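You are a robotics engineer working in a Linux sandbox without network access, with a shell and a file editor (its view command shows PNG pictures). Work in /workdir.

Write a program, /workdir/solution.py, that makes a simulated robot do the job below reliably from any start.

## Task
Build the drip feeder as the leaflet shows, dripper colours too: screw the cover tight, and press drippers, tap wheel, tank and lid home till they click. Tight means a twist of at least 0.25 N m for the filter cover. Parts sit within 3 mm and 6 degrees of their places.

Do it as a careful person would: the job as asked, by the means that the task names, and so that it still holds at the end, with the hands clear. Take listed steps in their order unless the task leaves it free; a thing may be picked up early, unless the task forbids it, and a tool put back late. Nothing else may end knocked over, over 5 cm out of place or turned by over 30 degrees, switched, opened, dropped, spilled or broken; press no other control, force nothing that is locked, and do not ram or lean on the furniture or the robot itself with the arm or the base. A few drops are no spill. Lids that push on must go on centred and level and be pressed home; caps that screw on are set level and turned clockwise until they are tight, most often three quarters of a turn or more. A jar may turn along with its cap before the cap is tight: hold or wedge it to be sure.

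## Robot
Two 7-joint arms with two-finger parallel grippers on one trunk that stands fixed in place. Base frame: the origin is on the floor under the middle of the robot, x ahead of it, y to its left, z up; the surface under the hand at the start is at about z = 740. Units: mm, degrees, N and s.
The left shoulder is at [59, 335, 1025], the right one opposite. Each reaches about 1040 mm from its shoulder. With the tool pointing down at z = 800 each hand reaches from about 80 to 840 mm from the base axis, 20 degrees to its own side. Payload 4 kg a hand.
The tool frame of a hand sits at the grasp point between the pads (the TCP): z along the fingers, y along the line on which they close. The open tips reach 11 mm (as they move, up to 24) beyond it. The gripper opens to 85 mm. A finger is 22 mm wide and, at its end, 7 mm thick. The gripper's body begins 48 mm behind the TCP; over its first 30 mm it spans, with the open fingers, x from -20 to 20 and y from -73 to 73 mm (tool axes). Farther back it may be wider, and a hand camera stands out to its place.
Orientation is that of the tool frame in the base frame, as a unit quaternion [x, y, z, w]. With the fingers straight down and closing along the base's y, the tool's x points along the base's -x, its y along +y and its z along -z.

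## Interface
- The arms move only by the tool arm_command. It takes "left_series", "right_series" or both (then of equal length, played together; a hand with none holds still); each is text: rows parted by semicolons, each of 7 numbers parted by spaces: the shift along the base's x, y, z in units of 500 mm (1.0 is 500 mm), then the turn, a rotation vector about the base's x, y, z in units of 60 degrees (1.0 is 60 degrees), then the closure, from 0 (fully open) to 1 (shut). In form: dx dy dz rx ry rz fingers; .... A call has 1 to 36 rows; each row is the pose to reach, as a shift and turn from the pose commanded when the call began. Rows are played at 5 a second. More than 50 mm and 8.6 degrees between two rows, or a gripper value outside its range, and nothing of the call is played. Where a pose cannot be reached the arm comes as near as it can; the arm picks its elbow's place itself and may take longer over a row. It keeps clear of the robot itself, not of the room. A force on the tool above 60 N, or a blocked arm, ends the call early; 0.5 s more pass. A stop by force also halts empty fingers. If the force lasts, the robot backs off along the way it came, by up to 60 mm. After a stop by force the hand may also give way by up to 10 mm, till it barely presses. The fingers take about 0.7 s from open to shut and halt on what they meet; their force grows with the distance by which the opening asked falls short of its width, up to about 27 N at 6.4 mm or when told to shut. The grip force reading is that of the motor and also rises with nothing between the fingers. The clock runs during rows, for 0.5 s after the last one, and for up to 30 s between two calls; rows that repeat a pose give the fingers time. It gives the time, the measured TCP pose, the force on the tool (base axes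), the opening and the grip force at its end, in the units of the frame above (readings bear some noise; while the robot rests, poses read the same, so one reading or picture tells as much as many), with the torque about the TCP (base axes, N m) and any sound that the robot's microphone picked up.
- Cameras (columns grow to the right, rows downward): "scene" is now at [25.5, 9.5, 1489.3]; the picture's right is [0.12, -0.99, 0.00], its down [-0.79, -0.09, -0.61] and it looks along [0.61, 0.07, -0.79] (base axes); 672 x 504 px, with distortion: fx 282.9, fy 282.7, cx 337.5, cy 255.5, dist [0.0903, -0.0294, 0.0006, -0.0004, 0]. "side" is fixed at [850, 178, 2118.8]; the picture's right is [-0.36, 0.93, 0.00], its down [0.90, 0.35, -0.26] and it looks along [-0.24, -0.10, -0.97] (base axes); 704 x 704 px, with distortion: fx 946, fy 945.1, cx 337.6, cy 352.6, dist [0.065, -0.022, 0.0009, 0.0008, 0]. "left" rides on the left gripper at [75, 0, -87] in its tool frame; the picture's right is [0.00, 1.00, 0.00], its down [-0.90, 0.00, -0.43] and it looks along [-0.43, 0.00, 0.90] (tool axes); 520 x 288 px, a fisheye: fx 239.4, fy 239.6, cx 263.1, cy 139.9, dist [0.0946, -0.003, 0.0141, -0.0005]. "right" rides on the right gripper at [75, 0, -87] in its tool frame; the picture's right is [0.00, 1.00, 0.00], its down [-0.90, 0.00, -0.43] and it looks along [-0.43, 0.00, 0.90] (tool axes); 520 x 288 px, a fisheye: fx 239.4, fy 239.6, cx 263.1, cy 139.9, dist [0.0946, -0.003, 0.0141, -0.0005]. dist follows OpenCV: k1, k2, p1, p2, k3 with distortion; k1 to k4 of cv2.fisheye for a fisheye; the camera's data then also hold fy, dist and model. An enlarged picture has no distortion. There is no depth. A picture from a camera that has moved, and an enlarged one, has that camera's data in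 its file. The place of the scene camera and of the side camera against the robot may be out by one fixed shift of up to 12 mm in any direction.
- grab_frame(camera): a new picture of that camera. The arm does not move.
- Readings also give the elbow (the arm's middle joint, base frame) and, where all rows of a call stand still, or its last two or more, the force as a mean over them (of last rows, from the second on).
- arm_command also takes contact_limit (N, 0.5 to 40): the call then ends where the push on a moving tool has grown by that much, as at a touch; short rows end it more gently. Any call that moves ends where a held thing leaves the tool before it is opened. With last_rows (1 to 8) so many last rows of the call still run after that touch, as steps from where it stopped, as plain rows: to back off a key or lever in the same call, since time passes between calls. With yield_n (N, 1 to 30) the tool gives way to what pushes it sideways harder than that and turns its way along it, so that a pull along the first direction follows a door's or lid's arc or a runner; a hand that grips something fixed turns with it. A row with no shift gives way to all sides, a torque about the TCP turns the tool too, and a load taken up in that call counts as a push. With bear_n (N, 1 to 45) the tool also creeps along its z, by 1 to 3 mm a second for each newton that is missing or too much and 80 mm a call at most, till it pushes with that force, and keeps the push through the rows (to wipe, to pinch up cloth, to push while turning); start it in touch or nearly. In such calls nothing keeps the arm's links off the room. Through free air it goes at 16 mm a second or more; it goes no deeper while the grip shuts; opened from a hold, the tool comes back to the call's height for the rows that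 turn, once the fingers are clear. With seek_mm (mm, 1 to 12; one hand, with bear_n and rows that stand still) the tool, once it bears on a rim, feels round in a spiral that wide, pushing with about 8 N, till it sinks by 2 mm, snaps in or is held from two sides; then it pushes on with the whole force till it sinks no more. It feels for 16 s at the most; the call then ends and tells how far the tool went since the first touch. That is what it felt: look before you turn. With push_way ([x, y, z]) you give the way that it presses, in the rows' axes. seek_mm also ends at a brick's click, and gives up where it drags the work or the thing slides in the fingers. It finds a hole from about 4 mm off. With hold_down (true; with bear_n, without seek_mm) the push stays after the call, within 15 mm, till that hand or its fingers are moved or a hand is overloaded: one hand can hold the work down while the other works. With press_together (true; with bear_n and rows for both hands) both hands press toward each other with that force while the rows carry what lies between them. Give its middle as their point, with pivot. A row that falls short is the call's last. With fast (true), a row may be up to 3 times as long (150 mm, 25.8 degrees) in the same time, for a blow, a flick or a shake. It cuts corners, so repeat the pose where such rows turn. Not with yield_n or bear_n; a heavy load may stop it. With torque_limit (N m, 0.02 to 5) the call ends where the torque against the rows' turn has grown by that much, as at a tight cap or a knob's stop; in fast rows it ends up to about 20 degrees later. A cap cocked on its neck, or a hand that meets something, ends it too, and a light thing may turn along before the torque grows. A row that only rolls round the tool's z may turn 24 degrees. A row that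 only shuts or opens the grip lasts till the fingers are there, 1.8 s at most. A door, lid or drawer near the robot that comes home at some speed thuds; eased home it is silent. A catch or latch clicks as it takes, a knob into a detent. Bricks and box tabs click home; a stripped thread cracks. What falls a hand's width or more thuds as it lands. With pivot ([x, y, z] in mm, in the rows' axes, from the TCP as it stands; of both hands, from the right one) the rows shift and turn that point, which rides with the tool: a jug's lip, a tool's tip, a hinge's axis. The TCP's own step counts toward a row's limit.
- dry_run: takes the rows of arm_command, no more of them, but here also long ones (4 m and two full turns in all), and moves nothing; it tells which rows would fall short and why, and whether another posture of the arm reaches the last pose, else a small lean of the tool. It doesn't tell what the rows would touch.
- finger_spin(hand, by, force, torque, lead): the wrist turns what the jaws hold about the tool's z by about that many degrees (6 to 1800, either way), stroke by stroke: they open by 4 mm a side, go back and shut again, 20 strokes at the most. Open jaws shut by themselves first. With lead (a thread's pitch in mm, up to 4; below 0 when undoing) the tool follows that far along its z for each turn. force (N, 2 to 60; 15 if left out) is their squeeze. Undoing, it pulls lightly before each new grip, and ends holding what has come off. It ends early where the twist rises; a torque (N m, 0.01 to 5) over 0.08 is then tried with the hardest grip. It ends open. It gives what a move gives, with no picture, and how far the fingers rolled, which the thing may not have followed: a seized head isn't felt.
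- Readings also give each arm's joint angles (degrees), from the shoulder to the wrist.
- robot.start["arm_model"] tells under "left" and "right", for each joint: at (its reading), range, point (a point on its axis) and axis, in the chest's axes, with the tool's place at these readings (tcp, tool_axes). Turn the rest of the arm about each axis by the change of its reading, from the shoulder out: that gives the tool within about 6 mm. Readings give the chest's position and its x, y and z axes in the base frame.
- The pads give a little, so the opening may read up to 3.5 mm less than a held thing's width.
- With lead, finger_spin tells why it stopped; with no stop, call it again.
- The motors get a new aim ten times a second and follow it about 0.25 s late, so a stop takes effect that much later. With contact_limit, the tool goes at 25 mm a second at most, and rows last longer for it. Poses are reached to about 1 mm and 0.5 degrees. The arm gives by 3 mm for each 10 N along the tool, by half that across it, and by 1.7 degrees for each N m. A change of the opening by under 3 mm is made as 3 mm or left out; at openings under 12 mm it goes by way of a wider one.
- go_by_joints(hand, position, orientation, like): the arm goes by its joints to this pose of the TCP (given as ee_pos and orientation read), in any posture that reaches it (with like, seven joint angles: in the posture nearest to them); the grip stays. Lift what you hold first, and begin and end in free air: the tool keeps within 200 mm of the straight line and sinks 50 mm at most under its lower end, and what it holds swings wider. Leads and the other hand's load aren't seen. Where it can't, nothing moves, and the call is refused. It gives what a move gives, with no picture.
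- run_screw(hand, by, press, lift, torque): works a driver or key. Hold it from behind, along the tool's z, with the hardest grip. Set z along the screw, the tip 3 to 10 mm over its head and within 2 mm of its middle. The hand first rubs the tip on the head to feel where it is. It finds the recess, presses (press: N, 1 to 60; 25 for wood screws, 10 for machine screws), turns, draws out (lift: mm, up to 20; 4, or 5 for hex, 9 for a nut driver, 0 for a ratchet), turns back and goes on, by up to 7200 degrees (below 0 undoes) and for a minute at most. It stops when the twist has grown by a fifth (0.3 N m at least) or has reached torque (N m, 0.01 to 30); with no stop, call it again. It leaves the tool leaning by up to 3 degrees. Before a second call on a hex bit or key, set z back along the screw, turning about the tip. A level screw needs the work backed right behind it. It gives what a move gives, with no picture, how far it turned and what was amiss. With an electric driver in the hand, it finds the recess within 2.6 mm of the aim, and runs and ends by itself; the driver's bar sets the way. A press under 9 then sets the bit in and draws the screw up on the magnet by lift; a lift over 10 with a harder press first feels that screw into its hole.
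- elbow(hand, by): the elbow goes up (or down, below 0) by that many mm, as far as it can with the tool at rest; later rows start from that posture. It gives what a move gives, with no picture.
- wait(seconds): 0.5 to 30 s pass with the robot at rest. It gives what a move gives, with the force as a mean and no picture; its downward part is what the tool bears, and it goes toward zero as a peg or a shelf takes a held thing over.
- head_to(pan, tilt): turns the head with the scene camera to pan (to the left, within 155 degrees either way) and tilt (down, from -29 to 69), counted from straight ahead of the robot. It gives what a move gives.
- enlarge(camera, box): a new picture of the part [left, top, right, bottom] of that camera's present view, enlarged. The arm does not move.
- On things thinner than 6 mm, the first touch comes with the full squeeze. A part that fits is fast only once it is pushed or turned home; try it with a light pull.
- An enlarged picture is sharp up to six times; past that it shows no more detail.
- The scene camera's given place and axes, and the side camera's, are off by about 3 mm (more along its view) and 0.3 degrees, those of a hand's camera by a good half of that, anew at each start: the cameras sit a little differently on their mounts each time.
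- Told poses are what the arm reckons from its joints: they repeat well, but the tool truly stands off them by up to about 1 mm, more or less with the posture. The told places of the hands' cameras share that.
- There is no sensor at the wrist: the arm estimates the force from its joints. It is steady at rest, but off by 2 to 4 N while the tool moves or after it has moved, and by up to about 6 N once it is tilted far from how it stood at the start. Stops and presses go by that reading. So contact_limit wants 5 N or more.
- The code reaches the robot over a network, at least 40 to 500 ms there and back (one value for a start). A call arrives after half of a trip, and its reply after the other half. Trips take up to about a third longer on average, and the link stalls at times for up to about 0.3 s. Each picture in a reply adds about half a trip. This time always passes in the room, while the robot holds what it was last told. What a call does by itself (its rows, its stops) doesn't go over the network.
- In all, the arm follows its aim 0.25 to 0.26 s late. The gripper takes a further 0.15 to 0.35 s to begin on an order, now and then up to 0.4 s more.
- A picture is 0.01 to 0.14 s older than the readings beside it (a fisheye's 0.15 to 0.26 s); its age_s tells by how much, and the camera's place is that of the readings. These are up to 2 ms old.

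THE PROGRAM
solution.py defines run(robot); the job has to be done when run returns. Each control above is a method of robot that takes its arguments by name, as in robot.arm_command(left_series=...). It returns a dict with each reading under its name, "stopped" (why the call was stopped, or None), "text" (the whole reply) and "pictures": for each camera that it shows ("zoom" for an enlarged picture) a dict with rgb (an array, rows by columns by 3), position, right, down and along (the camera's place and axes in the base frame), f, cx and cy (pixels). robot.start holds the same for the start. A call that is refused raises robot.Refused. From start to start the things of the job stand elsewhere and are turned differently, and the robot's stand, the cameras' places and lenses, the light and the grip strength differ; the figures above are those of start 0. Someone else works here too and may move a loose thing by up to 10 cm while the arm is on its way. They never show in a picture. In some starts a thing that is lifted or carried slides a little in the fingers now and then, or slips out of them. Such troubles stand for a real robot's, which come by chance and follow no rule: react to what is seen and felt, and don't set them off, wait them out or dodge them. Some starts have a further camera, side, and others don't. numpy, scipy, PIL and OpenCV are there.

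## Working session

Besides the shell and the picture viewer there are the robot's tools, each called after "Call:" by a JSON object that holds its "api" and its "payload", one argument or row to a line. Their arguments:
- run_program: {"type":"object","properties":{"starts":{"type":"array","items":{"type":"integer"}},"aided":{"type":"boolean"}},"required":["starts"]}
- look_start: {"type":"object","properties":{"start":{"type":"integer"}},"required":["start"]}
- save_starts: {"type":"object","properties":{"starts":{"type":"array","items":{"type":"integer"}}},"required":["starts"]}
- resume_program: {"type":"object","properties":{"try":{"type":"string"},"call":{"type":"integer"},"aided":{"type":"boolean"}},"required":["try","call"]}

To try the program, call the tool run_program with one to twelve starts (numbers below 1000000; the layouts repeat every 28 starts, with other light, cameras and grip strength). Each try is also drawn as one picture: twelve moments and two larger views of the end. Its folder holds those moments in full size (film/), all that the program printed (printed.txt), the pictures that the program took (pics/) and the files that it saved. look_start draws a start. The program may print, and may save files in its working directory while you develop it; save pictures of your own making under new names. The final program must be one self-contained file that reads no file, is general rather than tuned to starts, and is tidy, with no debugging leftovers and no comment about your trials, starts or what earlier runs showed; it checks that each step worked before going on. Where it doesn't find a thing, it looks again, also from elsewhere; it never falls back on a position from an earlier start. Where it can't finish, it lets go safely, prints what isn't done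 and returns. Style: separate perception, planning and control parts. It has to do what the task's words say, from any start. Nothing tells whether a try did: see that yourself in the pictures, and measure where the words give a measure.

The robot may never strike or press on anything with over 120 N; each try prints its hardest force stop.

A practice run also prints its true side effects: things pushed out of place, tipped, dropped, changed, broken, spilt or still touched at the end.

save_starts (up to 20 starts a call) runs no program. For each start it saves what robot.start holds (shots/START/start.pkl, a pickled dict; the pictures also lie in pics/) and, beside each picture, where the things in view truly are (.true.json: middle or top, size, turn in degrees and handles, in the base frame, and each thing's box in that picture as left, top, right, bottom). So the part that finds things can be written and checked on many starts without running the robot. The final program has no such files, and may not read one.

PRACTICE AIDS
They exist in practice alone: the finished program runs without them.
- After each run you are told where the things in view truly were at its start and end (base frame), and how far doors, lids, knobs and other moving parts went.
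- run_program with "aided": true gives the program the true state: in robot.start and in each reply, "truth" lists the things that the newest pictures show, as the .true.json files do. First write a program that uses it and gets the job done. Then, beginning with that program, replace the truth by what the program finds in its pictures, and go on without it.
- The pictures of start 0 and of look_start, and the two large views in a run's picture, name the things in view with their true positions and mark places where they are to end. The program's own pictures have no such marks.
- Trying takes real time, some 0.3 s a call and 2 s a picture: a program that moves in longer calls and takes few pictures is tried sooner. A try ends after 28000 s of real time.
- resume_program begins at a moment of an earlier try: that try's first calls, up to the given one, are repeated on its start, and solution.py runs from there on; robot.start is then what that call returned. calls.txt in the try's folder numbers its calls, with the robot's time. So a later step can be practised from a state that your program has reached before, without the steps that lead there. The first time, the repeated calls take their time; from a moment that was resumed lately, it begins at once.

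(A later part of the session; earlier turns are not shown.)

View /workdir/tmp/m1.png

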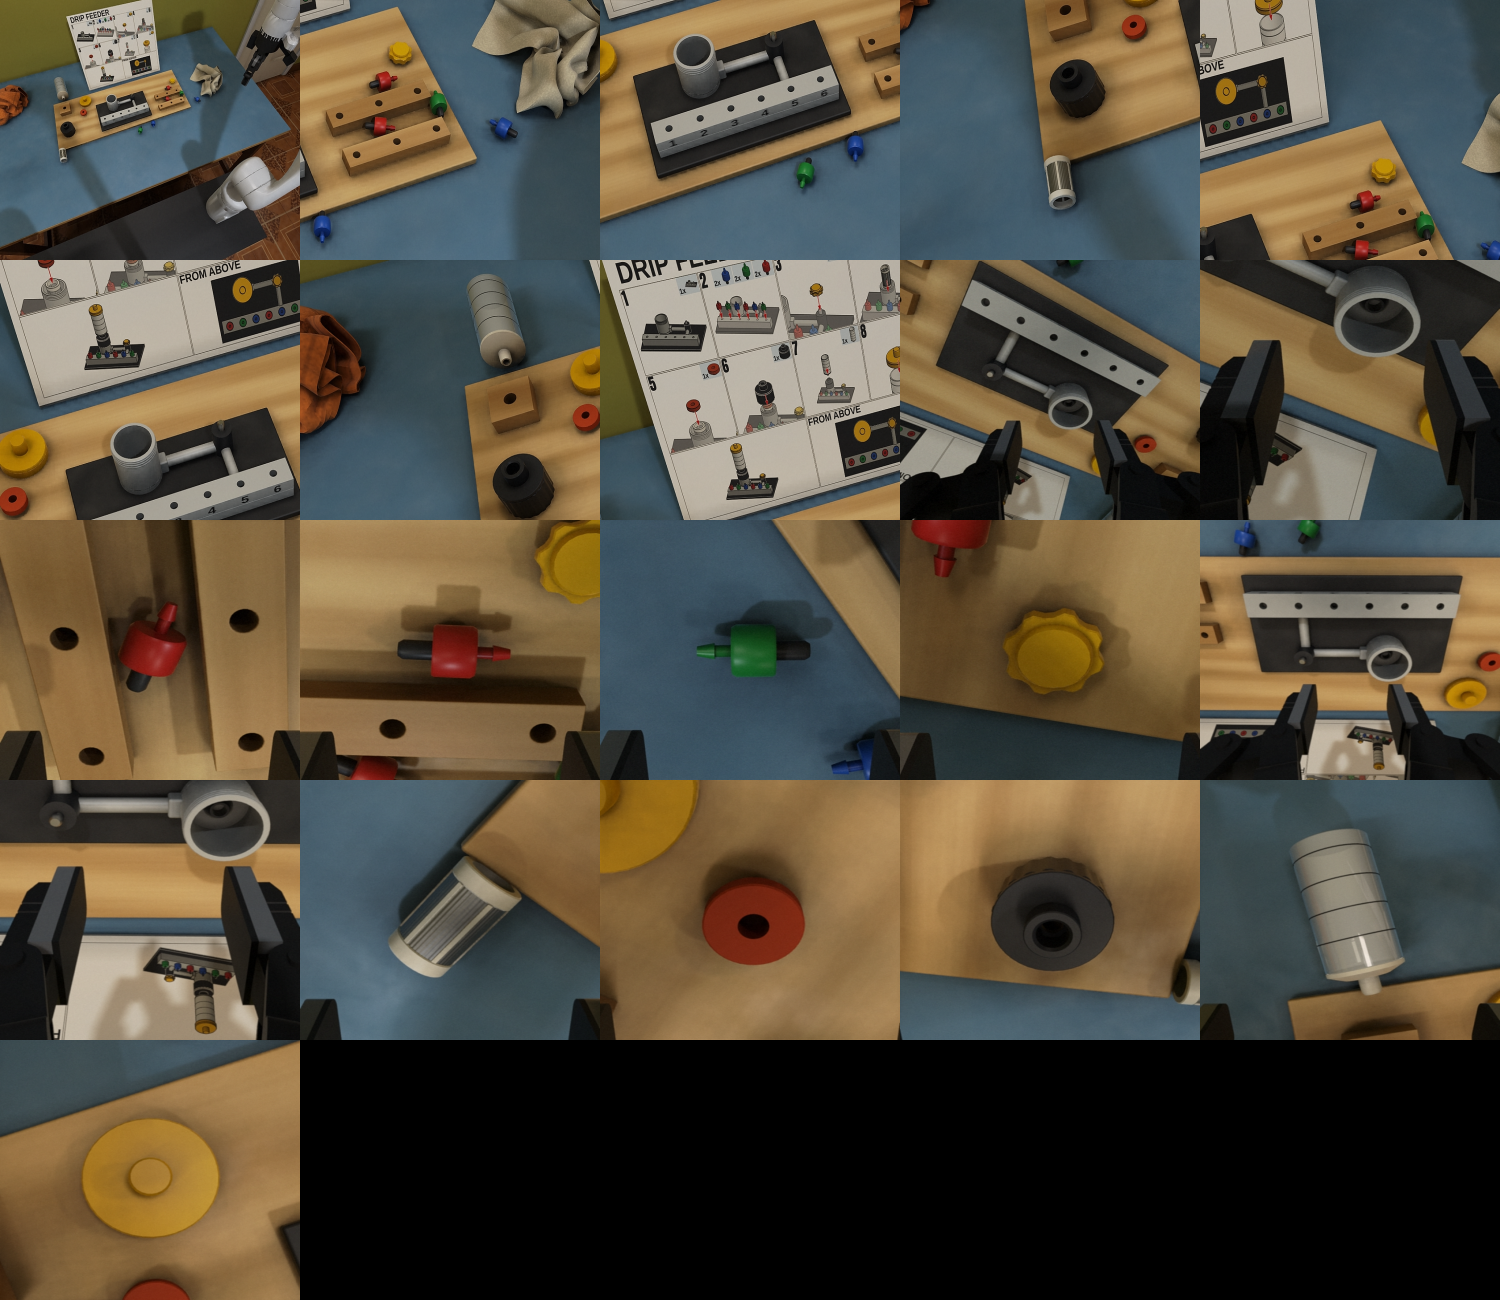

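```bash
cd /workdir && ls -la . src tmp runs shots | head -120
```

```text
.:
total 68
drwxr-xr-x  8 agent agent  4096 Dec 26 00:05 .
drwxr-xr-x 22 root  root   4096 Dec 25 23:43 ..
drwxr-xr-x  2 agent agent  4096 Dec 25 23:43 pics
drwxr-xr-x 12 agent agent  4096 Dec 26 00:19 runs
drwxr-xr-x 30 agent agent  4096 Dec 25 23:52 shots
-rw-r--r--  1 agent agent 29180 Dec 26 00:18 solution.py
drwxr-xr-x  2 agent agent  4096 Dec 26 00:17 src
drwxr-xr-x  3 agent agent  4096 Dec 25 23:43 start0
drwxr-xr-x  2 agent agent  4096 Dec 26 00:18 tmp

runs:
total 48
drwxr-xr-x 12 agent agent 4096 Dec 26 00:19 .
drwxr-xr-x  8 agent agent 4096 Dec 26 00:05 ..
drwxr-xr-x  4 agent agent 4096 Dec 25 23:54 003_start0
drwxr-xr-x  4 agent agent 4096 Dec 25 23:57 004_start0
drwxr-xr-x  4 agent agent 4096 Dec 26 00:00 005_start0
drwxr-xr-x  4 agent agent 4096 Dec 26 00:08 006_start0
drwxr-xr-x  4 agent agent 4096 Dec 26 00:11 007_start0
drwxr-xr-x  4 agent agent 4096 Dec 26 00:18 008_start16
drwxr-xr-x  4 agent agent 4096 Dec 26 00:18 008_start3
drwxr-xr-x  4 agent agent 4096 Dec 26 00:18 008_start5
drwxr-xr-x  4 agent agent 4096 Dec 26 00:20 009_start3
drwxr-xr-x  4 agent agent 4096 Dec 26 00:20 009_start5

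shots:
total 120
drwxr-xr-x 30 agent agent 4096 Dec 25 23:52 .
drwxr-xr-x  8 agent agent 4096 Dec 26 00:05 ..
drwxr-xr-x  3 agent agent 4096 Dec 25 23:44 0
drwxr-xr-x  3 agent agent 4096 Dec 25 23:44 1
drwxr-xr-x  3 agent agent 4096 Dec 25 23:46 10
drwxr-xr-x  3 agent agent 4096 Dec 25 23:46 11
drwxr-xr-x  3 agent agent 4096 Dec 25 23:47 12
drwxr-xr-x  3 agent agent 4096 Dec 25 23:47 13
drwxr-xr-x  3 agent agent 4096 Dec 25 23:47 14
drwxr-xr-x  3 agent agent 4096 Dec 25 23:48 15
drwxr-xr-x  3 agent agent 4096 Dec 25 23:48 16
drwxr-xr-x  3 agent agent 4096 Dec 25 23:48 17
drwxr-xr-x  3 agent agent 4096 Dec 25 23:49 18
drwxr-xr-x  3 agent agent 4096 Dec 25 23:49 19
drwxr-xr-x  3 agent agent 4096 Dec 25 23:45 2
drwxr-xr-x  3 agent agent 4096 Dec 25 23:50 20
drwxr-xr-x  3 agent agent 4096 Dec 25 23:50 21
drwxr-xr-x  3 agent agent 4096 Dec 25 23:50 22
drwxr-xr-x  3 agent agent 4096 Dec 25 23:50 23
drwxr-xr-x  3 agent agent 4096 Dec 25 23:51 24
drwxr-xr-x  3 agent agent 4096 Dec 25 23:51 25
drwxr-xr-x  3 agent agent 4096 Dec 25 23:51 26
drwxr-xr-x  3 agent agent 4096 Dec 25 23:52 27
drwxr-xr-x  3 agent agent 4096 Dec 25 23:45 3
drwxr-xr-x  3 agent agent 4096 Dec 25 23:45 4
drwxr-xr-x  3 agent agent 4096 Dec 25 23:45 5
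drwxr-xr-x  3 agent agent 4096 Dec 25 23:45 6
drwxr-xr-x  3 agent agent 4096 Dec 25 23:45 7
drwxr-xr-x  3 agent agent 4096 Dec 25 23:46 8
drwxr-xr-x  3 agent agent 4096 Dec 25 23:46 9

src:
total 44
drwxr-xr-x 2 agent agent 4096 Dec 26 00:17 .
drwxr-xr-x 8 agent agent 4096 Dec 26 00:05 ..
-rw-r--r-- 1 agent agent 2431 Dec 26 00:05 a_geometry.py
-rw-r--r-- 1 agent agent 8286 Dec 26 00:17 b_models.py
-rw-r--r-- 1 agent agent 4980 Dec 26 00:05 d_kinematics.py
-rw-r--r-- 1 agent agent 4688 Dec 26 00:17 e_planning.py
-rw-r--r-- 1 agent agent 3623 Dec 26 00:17 f_control.py

tmp:
total 4076
drwxr-xr-x 2 agent agent    4096 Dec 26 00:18 .
drwxr-xr-x 8 agent agent    4096 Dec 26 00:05 ..
-rw-r--r-- 1 agent agent     732 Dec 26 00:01 cam.py
-rw-r--r-- 1 agent agent    1913 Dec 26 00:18 collect.py
-rw-r--r-- 1 agent agent    3259 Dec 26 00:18 dev.py
-rw-r--r-- 1 agent agent    1410 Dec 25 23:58 lib0.py
-rw-r--r-- 1 agent agent 2130511 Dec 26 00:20 m1.png
-rw-r--r-- 1 agent agent 1994013 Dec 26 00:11 m2.png
-rw-r--r-- 1 agent agent     584 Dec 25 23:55 mont.py
-rw-r--r-- 1 agent agent    1036 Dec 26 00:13 rect.py
-rw-r--r-- 1 agent agent     512 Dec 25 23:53 t1.py
-rw-r--r-- 1 agent agent     898 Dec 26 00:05 t2.py
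-rw-r--r-- 1 agent agent    1896 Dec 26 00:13 t3.py
```

```bash
cd /workdir && cat src/a_geometry.py src/b_models.py
```

```text
import itertools
from dataclasses import dataclass, field

import cv2
import numpy as np
from scipy import ndimage
from scipy.spatial.transform import Rotation

# ----------------------------------------------------------------------------------------
# Geometry helpers (mm and degrees, base frame)
# ----------------------------------------------------------------------------------------

X, Y, UP = np.eye(3)


def vec(*values):
    return np.array(values, float)


def norm(v):
    return np.linalg.norm(v, axis=-1)


def unit(v):
    v = np.asarray(v, float)
    return v / np.maximum(np.linalg.norm(v, axis=-1, keepdims=True), 1e-9)


def turn(axis, degrees):
    """Rotation matrix (or a stack of them) about a unit axis."""
    return Rotation.from_rotvec(np.radians(degrees)[..., None] * np.asarray(axis, float)).as_matrix()


def rotvec(matrix):
    return Rotation.from_matrix(matrix).as_rotvec(degrees=True)


def angle_between(a, b):
    return np.degrees(np.arccos(np.clip(np.sum(unit(a) * unit(b), -1), -1, 1)))


def heading(degrees):
    return vec(np.cos(np.radians(degrees)), np.sin(np.radians(degrees)), 0)


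def basis(axis):
    """Two unit vectors square to the axis and to each other; the first is level."""
    first = unit(np.cross(UP, axis)) if abs(axis[2]) < 0.9999 else unit(np.cross(axis, X))
    return first, np.cross(axis, first)


def align(a, b):
    """The shortest rotation that takes direction a to direction b."""
    pivot = np.cross(a, b)
    return turn(unit(pivot) if norm(pivot) > 1e-9 else basis(a)[0], angle_between(a, b))


@dataclass
class Frame:
    """A rigid pose: origin p and axes R (as columns)."""
    p: np.ndarray
    R: np.ndarray

    def to_world(self, points):
        return np.asarray(points, float) @ self.R.T + self.p

    def to_local(self, points):
        return (np.asarray(points, float) - self.p) @ self.R

    def shifted(self, by):
        return Frame(self.p + by, self.R)

    def turned(self, rotation, about):
        return Frame(about + rotation @ (self.p - about), rotation @ self.R)

    def __matmul__(self, other):
        return Frame(self.to_world(other.p), self.R @ other.R)

    def inverse(self):
        return Frame(-self.R.T @ self.p, self.R.T)


def tool_axes(yaw, lean=0.0):
    """Fingers down, leaning towards the heading `yaw`, with the camera on the far side."""
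    return turn(UP, yaw) @ turn(Y, -lean) @ np.diag([1.0, -1.0, -1.0])


# ----------------------------------------------------------------------------------------
# Models: the kit's parts, the fixtures and the gripper
# ----------------------------------------------------------------------------------------

TABLE_Z, BOARD_Z = 740.0, 750.0


@dataclass(frozen=True, eq=False)
class Shape:
    """A turned part. Heights count from its middle, towards the end that is up when built in."""
    name: str
    sections: tuple   # (from, to, radius there, radius here, paint); paint None is the part's colour
    bores: tuple      # (from, to, radius)
    rings: tuple      # (height, radius) of the circles that show as edges

    @property
    def half(self):
        return self.sections[-1][1]

    @property
    def radius(self):
        return max(max(section[2:4]) for section in self.sections)

    def contains(self, height, radius, skin):
        """Which points lie deeper than `skin` in the material."""
        inside = np.zeros(height.shape, bool)
        for low, high, r0, r1, _ in self.sections:
            wall = r0 + (r1 - r0) * (height - low) / (high - low)
            inside |= (height > low + skin / 4) & (height < high - skin / 4) & (radius < wall - skin)
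        for low, high, r in self.bores:
            inside &= ~((height > low - skin) & (height < high + skin) & (radius < r + skin))
        return inside

    def rest_height(self, axis):
        """Height of the middle over a floor on which the part rests with this axis."""
        level = np.hypot(axis[0], axis[1])
        return max(r * level - h * axis[2] for low, high, r0, r1, _ in self.sections
                   for h, r in ((low, r0), (high, r1)))


DRIPPER = Shape("dripper",
                ((-19.5, -18.3, 2.9, 4, "black"), (-18.3, -7.5, 4, 4, "black"), (-7.5, 8.5, 10.5, 10.5, None),
                 (8.5, 13.8, 2.4, 2.4, None), (13.8, 19.5, 3.3, 2, None)),
                (), ((-19.5, 2.9), (-7.3, 10.3), (8.3, 10.3), (19.5, 2)))
WHEEL = Shape("tap wheel",
              ((-7, -3, 11, 11, None), (-3, 4, 15, 15, None), (4, 7, 12, 11.3, None)),
              ((-7, 3, 4),), ((-3, 15), (4, 15)))
SCREEN = Shape("filter screen",
               ((-26, -18, 15, 15, None), (-18, 18, 13.4, 13.4, "mesh"), (18, 26, 15, 15, None)),
               ((-26, 26, 11),), ((-26, 14.9), (-26, 11), (-18, 14.9), (18, 14.9), (26, 14.9), (26, 11)))
SEAL = Shape("orange seal",
             ((-6.5, -5, 9.2, 10.2, None), (-5, -1.5, 10.2, 10.2, None), (-1.5, 6.5, 16, 16, None)),
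             ((-6.5, 6.5, 5),), ((-6.5, 5), (-1.4, 15.9), (6.4, 15.9), (6.5, 5)))
COVER = Shape("filter cover",
              ((-24.5, 8, 29.3, 29.3, None), (8, 11.5, 28.8, 28.8, None), (11.5, 24.5, 13, 13, None)),
              ((-24.5, 8, 26.5), (10, 24.5, 8)), ((-24.5, 29.2), (11.3, 28.6), (24.4, 12.8), (24.5, 9)))
TANK = Shape("feed tank",
             ((-59.5, -47.5, 6.8, 6.8, None), (-47.5, -40.5, 10, 27, None), (-40.5, 59.5, 27, 27, None)),
             ((-38, 59.5, 25.5),), ((-59.5, 6.2), (-40.5, 27), (59.5, 27)))
LID = Shape("tank lid",
            ((-13, -1, 30, 30, None), (-1, 13, 8.8, 8.8, None)),
            ((-13, -4, 27.5),), ((-13, 30), (-1.2, 29.8), (12.8, 8.6)))


@dataclass(eq=False)
class Part:
    shape: Shape
    colour: str
    centre: np.ndarray
    axis: np.ndarray
    score: float = 0.0

    @property
    def name(self):
        return f"{self.colour} dripper" if self.shape is DRIPPER else self.shape.name

    def at(self, height):
        return self.centre + height * self.axis

    def moved(self, frame):
        """The part after the rigid motion `frame`."""
        return Part(self.shape, self.colour, frame.to_world(self.centre), frame.R @ self.axis, self.score)

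    def solids(self):
        return [Cylinder(self.at((low + high) / 2), self.axis, (high - low) / 2, max(r0, r1))
                for low, high, r0, r1, _ in self.shape.sections]


def box_distance(excess):
    return norm(np.maximum(excess, 0)) + np.minimum(excess.max(-1), 0)


class Cylinder:
    def __init__(self, centre, axis, half, radius):
        self.centre, self.axis, self.half, self.radius = centre, axis, half, radius
        self.extent = half * np.abs(axis) + radius * np.sqrt(np.maximum(1 - axis ** 2, 0))

    def distance(self, points):
        offset = points - self.centre
        height = offset @ self.axis
        radius = np.sqrt(np.maximum((offset ** 2).sum(-1) - height ** 2, 0))
        return box_distance(np.stack([radius - self.radius, np.abs(height) - self.half], -1))


class Box:
    def __init__(self, frame, low, high):
        self.half = (vec(*high) - low) / 2
        self.centre, self.R = frame.to_world(self.half + low), frame.R
        self.extent = np.abs(self.R) @ self.half

    def distance(self, points):
        return box_distance(np.abs((points - self.centre) @ self.R) - self.half)


class Board:
    """The plywood board with its two dripper racks and the tank's stand; z = 0 on its top."""
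    SLAB = ((-130, -340, -10), (130, 340, 0))
    BLOCKS = (((-99, -314, 0), (-71, -176, 16)), ((-39, -314, 0), (-11, -176, 16)),
              ((44, 254, 0), (96, 306, 20)))
    RACK_HOLES = [(x, y, 16) for x in (-85, -25) for y in (-190, -245, -300)]

    @classmethod
    def solids(cls, frame):
        return [Box(frame, *corners) for corners in (cls.SLAB, *cls.BLOCKS)]


class Feeder:
    """The feeder's base; z = 0 under the middle of its plate, the row of holes towards -x."""
    PLATE = ((-75, -130, 0), (75, 130, 8))
    MANIFOLD = ((-55, -120, 8), (-25, 120, 36))
    HOLES = [(-40, 100 - 40 * i, 36) for i in range(6)]
    HOLE_RADIUS = 4.5
    SPINDLE = (35, -60, 50)
    BOWL = (35, 45, 60)
    BOWL_RADII = (26, 21.5)

    @classmethod
    def solids(cls, frame):
        def post(top, bottom, radius):
            return Cylinder(frame.to_world([*top[:2], (top[2] + bottom) / 2]), UP, (top[2] - bottom) / 2, radius)
        return [Box(frame, *cls.PLATE), Box(frame, *cls.MANIFOLD), post(cls.BOWL, 8, cls.BOWL_RADII[0]),
                post(cls.SPINDLE, 8, 4), post((*cls.SPINDLE[:2], 38), 8, 11),
                Box(frame, (29, -60, 14), (41, 20, 28)), Box(frame, (-25, -66, 14), (35, -54, 28))]


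class Leaflet:
    """The leaflet on its stand; the origin is the middle of the sheet's lower edge."""
    WIDTH, LENGTH, LEAN = 420.0, 297.0, 27.0

    @classmethod
    def sheet(cls, frame):
        """Frame of the sheet: z runs up it, y to its left, x into it."""
        return Frame(frame.p, frame.R @ turn(Y, cls.LEAN))

    @classmethod
    def solids(cls, frame):
        half = cls.WIDTH / 2
        return [Box(cls.sheet(frame), (-3, -half - 3, 0), (25, half + 3, cls.LENGTH + 3)),
                Box(frame, (75, -half, 0), (200, half, 150))]


class Gripper:
    """The gripper as small spheres in the tool frame."""
    PAD_HALF_WIDTH, PAD_THICKNESS, PAD_LENGTH = 11.0, 7.5, 38.0

    @staticmethod
    def tip(opening):
        """How far the finger tips reach beyond the TCP."""
        return np.sqrt(57.1 ** 2 - (opening / 2 - 5.4) ** 2) - 32.6

    @classmethod
    def fingers(cls, opening):
        tip, inner = cls.tip(opening), opening / 2
        pad = [(x, inner + y, tip - z, 2) for x in (-9, -4.5, 0, 4.5, 9) for y in (2, 5.3)
               for z in (2, 6.5, 12, 18, 26, 35) if abs(x) < 9 or z > 2]
        pad += [(x, inner + 3.7, tip - 3.7, 3.7) for x in (-7.3, 7.3)]
        back = [(x, inner + 10, tip - z, 4) for x in (-4, 4) for z in (10.5, 17, 24, 32)]
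        knuckle = [(x, inner + y, tip - z, 8) for x in (-6, 6) for y, z in ((8, 46), (18, 48), (27, 48))]
        link = [(x, inner + 27 + share * (34 - inner), tip - 48 - share * 48, 11)
                for x in (-8, 8) for share in (0.35, 0.7, 1)]
        one = np.array(pad + back + knuckle + link, float)
        return np.vstack([one, one * vec(1, -1, 1, 1)])

    @staticmethod
    def body():
        palm = [(0, y, z, 21) for y, z in ((-12, -68), (12, -68), (-25, -88), (25, -88))]
        wrist = [(0, 0, z, r) for z, r in ((-125, 43), (-155, 46), (-190, 50), (-230, 50), (-270, 52), (-310, 56))]
        box = [(-42, y, z, 17) for y in (-8, 8) for z in (-92, -116)]
        camera = [(82, y, -102, 23) for y in (-6, 6)] + [(62, y, -148, 29) for y in (-28, 0, 28)]
        return np.array(palm + wrist + box + camera, float)
```

```bash
cd /workdir && cat src/d_kinematics.py src/e_planning.py src/f_control.py
```

```text
# ----------------------------------------------------------------------------------------
# Planning: arm kinematics
# ----------------------------------------------------------------------------------------

class ArmModel:
    """Forward and inverse kinematics of one 7-joint arm (roll and pitch joints by turns)."""

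    SWIVELS = np.arange(-10.0, 81.0, 15.0)   # elbow, outward from straight up
    BEST_SWIVEL = 30.0

    def __init__(self, model, chest):
        self.at = np.array(model["at"], float)
        self.limits = np.array(model["range"], float)
        self.points = chest.to_world(model["point"])
        self.axes = unit(np.array(model["axis"], float) @ chest.R.T)
        tool = Rotation.from_matrix(chest.R @ np.array(model["tool_axes"]).T).as_matrix()
        self.tool = Frame(chest.to_world(model["tcp"]), tool)
        tcp, axes, points, directions = (a[0] for a in self.forward(np.zeros((1, 7))))
        self.signs = np.sign(directions[:, 1] + directions[:, 2])
        self.zero_axes = axes
        self.shoulder = vec(*points[0, :2], points[1, 2])
        self.upper, self.fore = points[3, 2] - points[1, 2], points[5, 2] - points[3, 2]
        self.hand = tcp[2] - points[5, 2]
        self.side = np.sign(self.shoulder[1])

    def forward(self, joints):
        """TCP, tool axes, joint points and joint axes for a stack of postures."""
        R = np.tile(np.eye(3), (len(joints), 1, 1))
        shift = np.zeros((len(joints), 3))
        points, directions = [], []
        for i in range(7):
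            points.append(R @ self.points[i] + shift)
            directions.append(R @ self.axes[i])
            R = R @ turn(self.axes[i], joints[:, i] - self.at[i])
            shift = points[-1] - R @ self.points[i]
        return R @ self.tool.p + shift, R @ self.tool.R, np.stack(points, 1), np.stack(directions, 1)

    def pose(self, joints):
        p, R, _, _ = self.forward(joints[None])
        return Frame(p[0], R[0])

    def postures(self, p, R):
        """Closed-form postures [pose, choice, joint] and their costs (infinite if out of range)."""
        span = (p - self.hand * R[:, :, 2] - self.shoulder)[:, None]
        length = norm(span)[..., None]
        along = span / length
        outward = self.side * unit(np.cross(UP, along))
        upward = self.side * np.cross(along, outward)
        reach = (self.upper ** 2 - self.fore ** 2 + length ** 2) / (2 * length)
        radius = np.sqrt(np.maximum(self.upper ** 2 - reach ** 2, 1e-6))
        swivel = np.radians(self.SWIVELS)[None, :, None]
        elbow = reach * along + radius * (np.cos(swivel) * upward + np.sin(swivel) * outward)

        def roll_pitch(direction):
            roll = np.degrees(np.arctan2(direction[..., 1], direction[..., 0])).ravel()
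            pitch = angle_between(direction, UP).ravel()
            return roll, pitch, turn(UP, roll) @ turn(Y, pitch)

        q1, q2, shoulder = roll_pitch(elbow)
        q3, q4, bend = roll_pitch(np.einsum("nji,nj->ni", shoulder, (span - elbow).reshape(-1, 3)))
        wanted = np.repeat(R @ self.zero_axes.T, len(self.SWIVELS), 0)
        rest = (shoulder @ bend).transpose(0, 2, 1) @ wanted
        q5, q6, wrist = roll_pitch(rest[:, :, 2])
        last = wrist.transpose(0, 2, 1) @ rest
        q7 = np.degrees(np.arctan2(last[:, 1, 0], last[:, 0, 0]))
        plain = np.stack([q1, q2, q3, q4, q5, q6, q7], -1).reshape(len(p), -1, 7)
        flipped = plain * vec(1, 1, 1, 1, 1, -1, 1) + vec(0, 0, 0, 0, 180, 0, 180)
        joints = (np.concatenate([plain, flipped], 1) * self.signs + 180) % 360 - 180
        costs = self.cost(joints) + ((np.tile(self.SWIVELS, 2) - self.BEST_SWIVEL) / 45) ** 2
        return joints, np.where(length[..., 0] < self.upper + self.fore - 6, costs, np.inf)

    def cost(self, joints):
        """Grows near joint limits, a straight elbow and a straight wrist."""
        margin = np.minimum(joints - self.limits[:, 0], self.limits[:, 1] - joints)
        cost = 2 * (np.clip(1 - margin / 30, 0, 1) ** 2).sum(-1)
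        cost += 2 * np.clip(1 - np.abs(joints[..., [1, 5]]) / 30, 0, 1).sum(-1)
        return np.where(margin.min(-1) > 7, cost, np.inf)

    def follow(self, joints, frame):
        """The posture next to `joints` that puts the tool at the frame, or None."""
        joints = joints.copy()
        for _ in range(25):
            p, R, points, directions = (a[0] for a in self.forward(joints[None]))
            error = np.r_[frame.p - p, 300 * np.radians(rotvec(frame.R @ R.T))]
            if norm(error) < 0.3:
                inside = (joints > self.limits[:, 0] + 2) & (joints < self.limits[:, 1] - 2)
                return joints if inside.all() else None
            jacobian = np.hstack([np.cross(directions, p - points), 300 * directions]).T
            step = jacobian.T @ np.linalg.solve(jacobian @ jacobian.T + 30 * np.eye(6), error)
            joints += np.degrees(step) * min(1, 0.25 / max(np.abs(step).max(), 1e-9))
        return None


# ----------------------------------------------------------------------------------------
# Planning: free space, grasps and paths
# ----------------------------------------------------------------------------------------

@dataclass
class World:
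    """What is known of the table."""
    board: Frame
    feeder: Frame
    leaflet: Frame
    heaps: list = field(default_factory=list)
    loose: list = field(default_factory=list)
    built: list = field(default_factory=list)

    def fixtures(self):
        table = Box(Frame(vec(0, 0, TABLE_Z), np.eye(3)), (-2000, -2000, -500), (2000, 2000, 0))
        return [table] + Board.solids(self.board) + Feeder.solids(self.feeder)

    def solids(self, without=None):
        parts = [solid for part in self.loose + self.built if part is not without for solid in part.solids()]
        return self.fixtures() + Leaflet.solids(self.leaflet) + self.heaps + parts


def clearance(solids, p, R, spheres, cap=30.0):
    """Least gap (up to `cap`) between the solids and spheres carried by each of the tool poses."""
    points = (spheres[:, :3] @ R.transpose(0, 2, 1) + p[:, None]).reshape(-1, 3)
    radii = np.tile(spheres[:, 3], len(p))
    gaps = np.full(len(points), cap)
    low, high = (points - radii[:, None]).min(0) - cap, (points + radii[:, None]).max(0) + cap
    for solid in solids:
        if (solid.centre + solid.extent > low).all() and (solid.centre - solid.extent < high).all():
            near = np.flatnonzero(points[:, 2] - radii - cap < solid.centre[2] + solid.extent[2])
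            gaps[near] = np.minimum(gaps[near], solid.distance(points[near]) - radii[near])
    return gaps.reshape(len(p), -1).min(1)


def shortfall(value, wanted):
    """0 when a clearance is as wanted, 1 when there is none."""
    return np.clip(1 - value / wanted, 0, None)


def part_spheres(part):
    """Spheres that enclose a part."""
    shape = part.shape
    heights = np.linspace(-1, 1, 5) * max(shape.half - shape.radius / 2, 0)
    return np.array([(*part.at(h), 1.15 * shape.radius) for h in heights])


def swing_twist_path(start, goal, lift, long_way):
    """Tool poses of a straight travel that arches by `lift` and rolls the short or the long way."""
    swing = align(start.R[:, 2], goal.R[:, 2])
    twist = rotvec(start.R.T @ swing.T @ goal.R)[2]
    twist -= 360 * np.sign(twist) * long_way
    share = np.linspace(0, 1, 121)
    arch = np.sin(np.pi / 2 * np.clip(np.minimum(share, 1 - share) / 0.3, 0, 1))
    travel = share * share * (3 - 2 * share)
    p = start.p + travel[:, None] * (goal.p - start.p) + arch[:, None] * lift
    R = (Rotation.from_rotvec(travel[:, None] * rotvec(swing), degrees=True).as_matrix()
         @ start.R @ turn(UP, travel * twist))
    return p, R


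def space_rows(p, R, step, turn_step):
    """Pick from a fine path the poses that make rows of even length, gentler at both ends."""
    turns = norm(rotvec(R[1:] @ R[:-1].transpose(0, 2, 1)))
    length = np.r_[0, np.cumsum(np.maximum(norm(np.diff(p, axis=0)) / step, turns / turn_step))]
    ease = min(0.4, length[-1] / 3)
    marks = np.r_[np.linspace(ease, length[-1] - ease, int(np.ceil(length[-1] - 2 * ease)) + 1), length[-1]]
    at = np.interp(marks, length, np.arange(len(p)))
    before = np.minimum(at.astype(int), len(p) - 2)
    return [Frame(p[i] + s * (p[i + 1] - p[i]),
                  Rotation.from_rotvec(s * rotvec(R[i + 1] @ R[i].T), degrees=True).as_matrix() @ R[i])
            for i, s in zip(before, at - before)]


def plan_travels(model, joints, start, goal, solids, spheres):
    """Clear paths that the arm can follow, as lists of row poses, best first."""
    ends = clearance(solids, np.array([start.p, goal.p]), np.array([start.R, goal.R]), spheres)
    found = []
    for long_way in (0, 1):
        for lift in ((0, 0, 0), (0, 0, 30), (0, 0, 70), (-40, 0, 120), (-100, 0, 60), (-120, 0, 180)):
            p, R = swing_twist_path(start, goal, vec(*lift), long_way)
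            from_ends = np.minimum(norm(p - start.p), norm(p - goal.p))
            needed = np.minimum(25, min(ends.min(), 25) - 1 + from_ends / 8)
            if (clearance(solids, p[::2], R[::2], spheres) < needed[::2]).any():
                continue
            rows, posture = space_rows(p, R, 46, 8.2), joints
            for row in rows:
                posture = model.follow(posture, row)
                if posture is None:
                    break
            if posture is not None:
                found.append((min(model.cost(posture), 20) + len(rows) / 15, rows))
                break
        if found and found[0][0] < 2.5:
            break
    return [rows for _, rows in sorted(found, key=lambda item: item[0])]


# ----------------------------------------------------------------------------------------
# Control: the link to the robot and the motions of one arm
# ----------------------------------------------------------------------------------------

class Trouble(Exception):
    """A step that did not work and may be tried again."""


class Link:
    """Calls the robot and keeps its newest readings."""

    def __init__(self, robot):
        self.robot = robot
        self.readings = dict(robot.start)

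    def call(self, name, **arguments):
        try:
            reply = getattr(self.robot, name)(**arguments)
        except self.robot.Refused as refusal:
            raise Trouble(f"{name} was refused: {refusal}") from refusal
        self.readings.update(reply)
        return reply


class Arm:
    """One arm with its gripper."""

    FULL_OPENING = 85.2
    MOST_ROWS = 36

    def __init__(self, link, name):
        self.link, self.name = link, name
        chest = Frame(vec(*link.readings["chest position"]), np.array(link.readings["chest axes"]).T)
        self.model = ArmModel(link.readings["arm_model"][name], chest)
        self.asked_opening = self.FULL_OPENING

    def reading(self, key):
        return np.array(self.link.readings[f"{self.name}_{key}"], float)

    @property
    def tool(self):
        return Frame(self.reading("ee_pos"), Rotation.from_quat(self.reading("orientation")).as_matrix())

    @property
    def joints(self):
        return self.reading("joint angles")

    @property
    def opening(self):
        return float(self.reading("opening"))

    @property
    def force(self):
        return self.reading("wrist_force")

    def series(self, poses):
        """The rows that lead through these poses, as the argument of a call."""
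        tool, closure = self.tool, 1 - self.asked_opening / self.FULL_OPENING
        rows = [(*(pose.p - tool.p) / 500, *rotvec(pose.R @ tool.R.T) / 60, closure) for pose in poses]
        return {f"{self.name}_series": ";".join(" ".join(f"{v:.6f}" for v in row) for row in rows)}

    def play(self, poses, **options):
        for first in range(0, len(poses), self.MOST_ROWS):
            reply = self.link.call("arm_command", **self.series(poses[first:first + self.MOST_ROWS]), **options)
            if reply["stopped"]:
                break
        return reply

    def can_play(self, poses):
        sparse = poses[::-1][::1 + (len(poses) - 1) // self.MOST_ROWS][::-1]
        return "fall short" not in self.link.call("dry_run", **self.series(sparse))["text"]

    def move(self, target, step=25.0, **options):
        """Go straight to a pose, `step` mm a row, easing out at the end."""
        shift, spin = target.p - self.tool.p, rotvec(target.R @ self.tool.R.T)
        count = int(np.ceil(max(norm(shift) / step, norm(spin) / 6, 1e-6)))
        shares = np.r_[np.arange(1, count) / count, 1 - 0.3 / count, 1]
        return self.play([Frame(self.tool.p + s * shift, turn(unit(spin), s * norm(spin)) @ self.tool.R)
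                          for s in shares], **options)

    def shift(self, by, step=25.0, **options):
        return self.move(self.tool.shifted(by), step, **options)

    def set_fingers(self, opening):
        self.asked_opening = float(np.clip(opening, 0, self.FULL_OPENING))
        return self.play([self.tool] * 3)

    def go_by_joints(self, target, joints):
        return self.link.call("go_by_joints", hand=self.name, position=target.p.tolist(),
                              orientation=Rotation.from_matrix(target.R).as_quat().tolist(),
                              like=[float(q) for q in joints])
```

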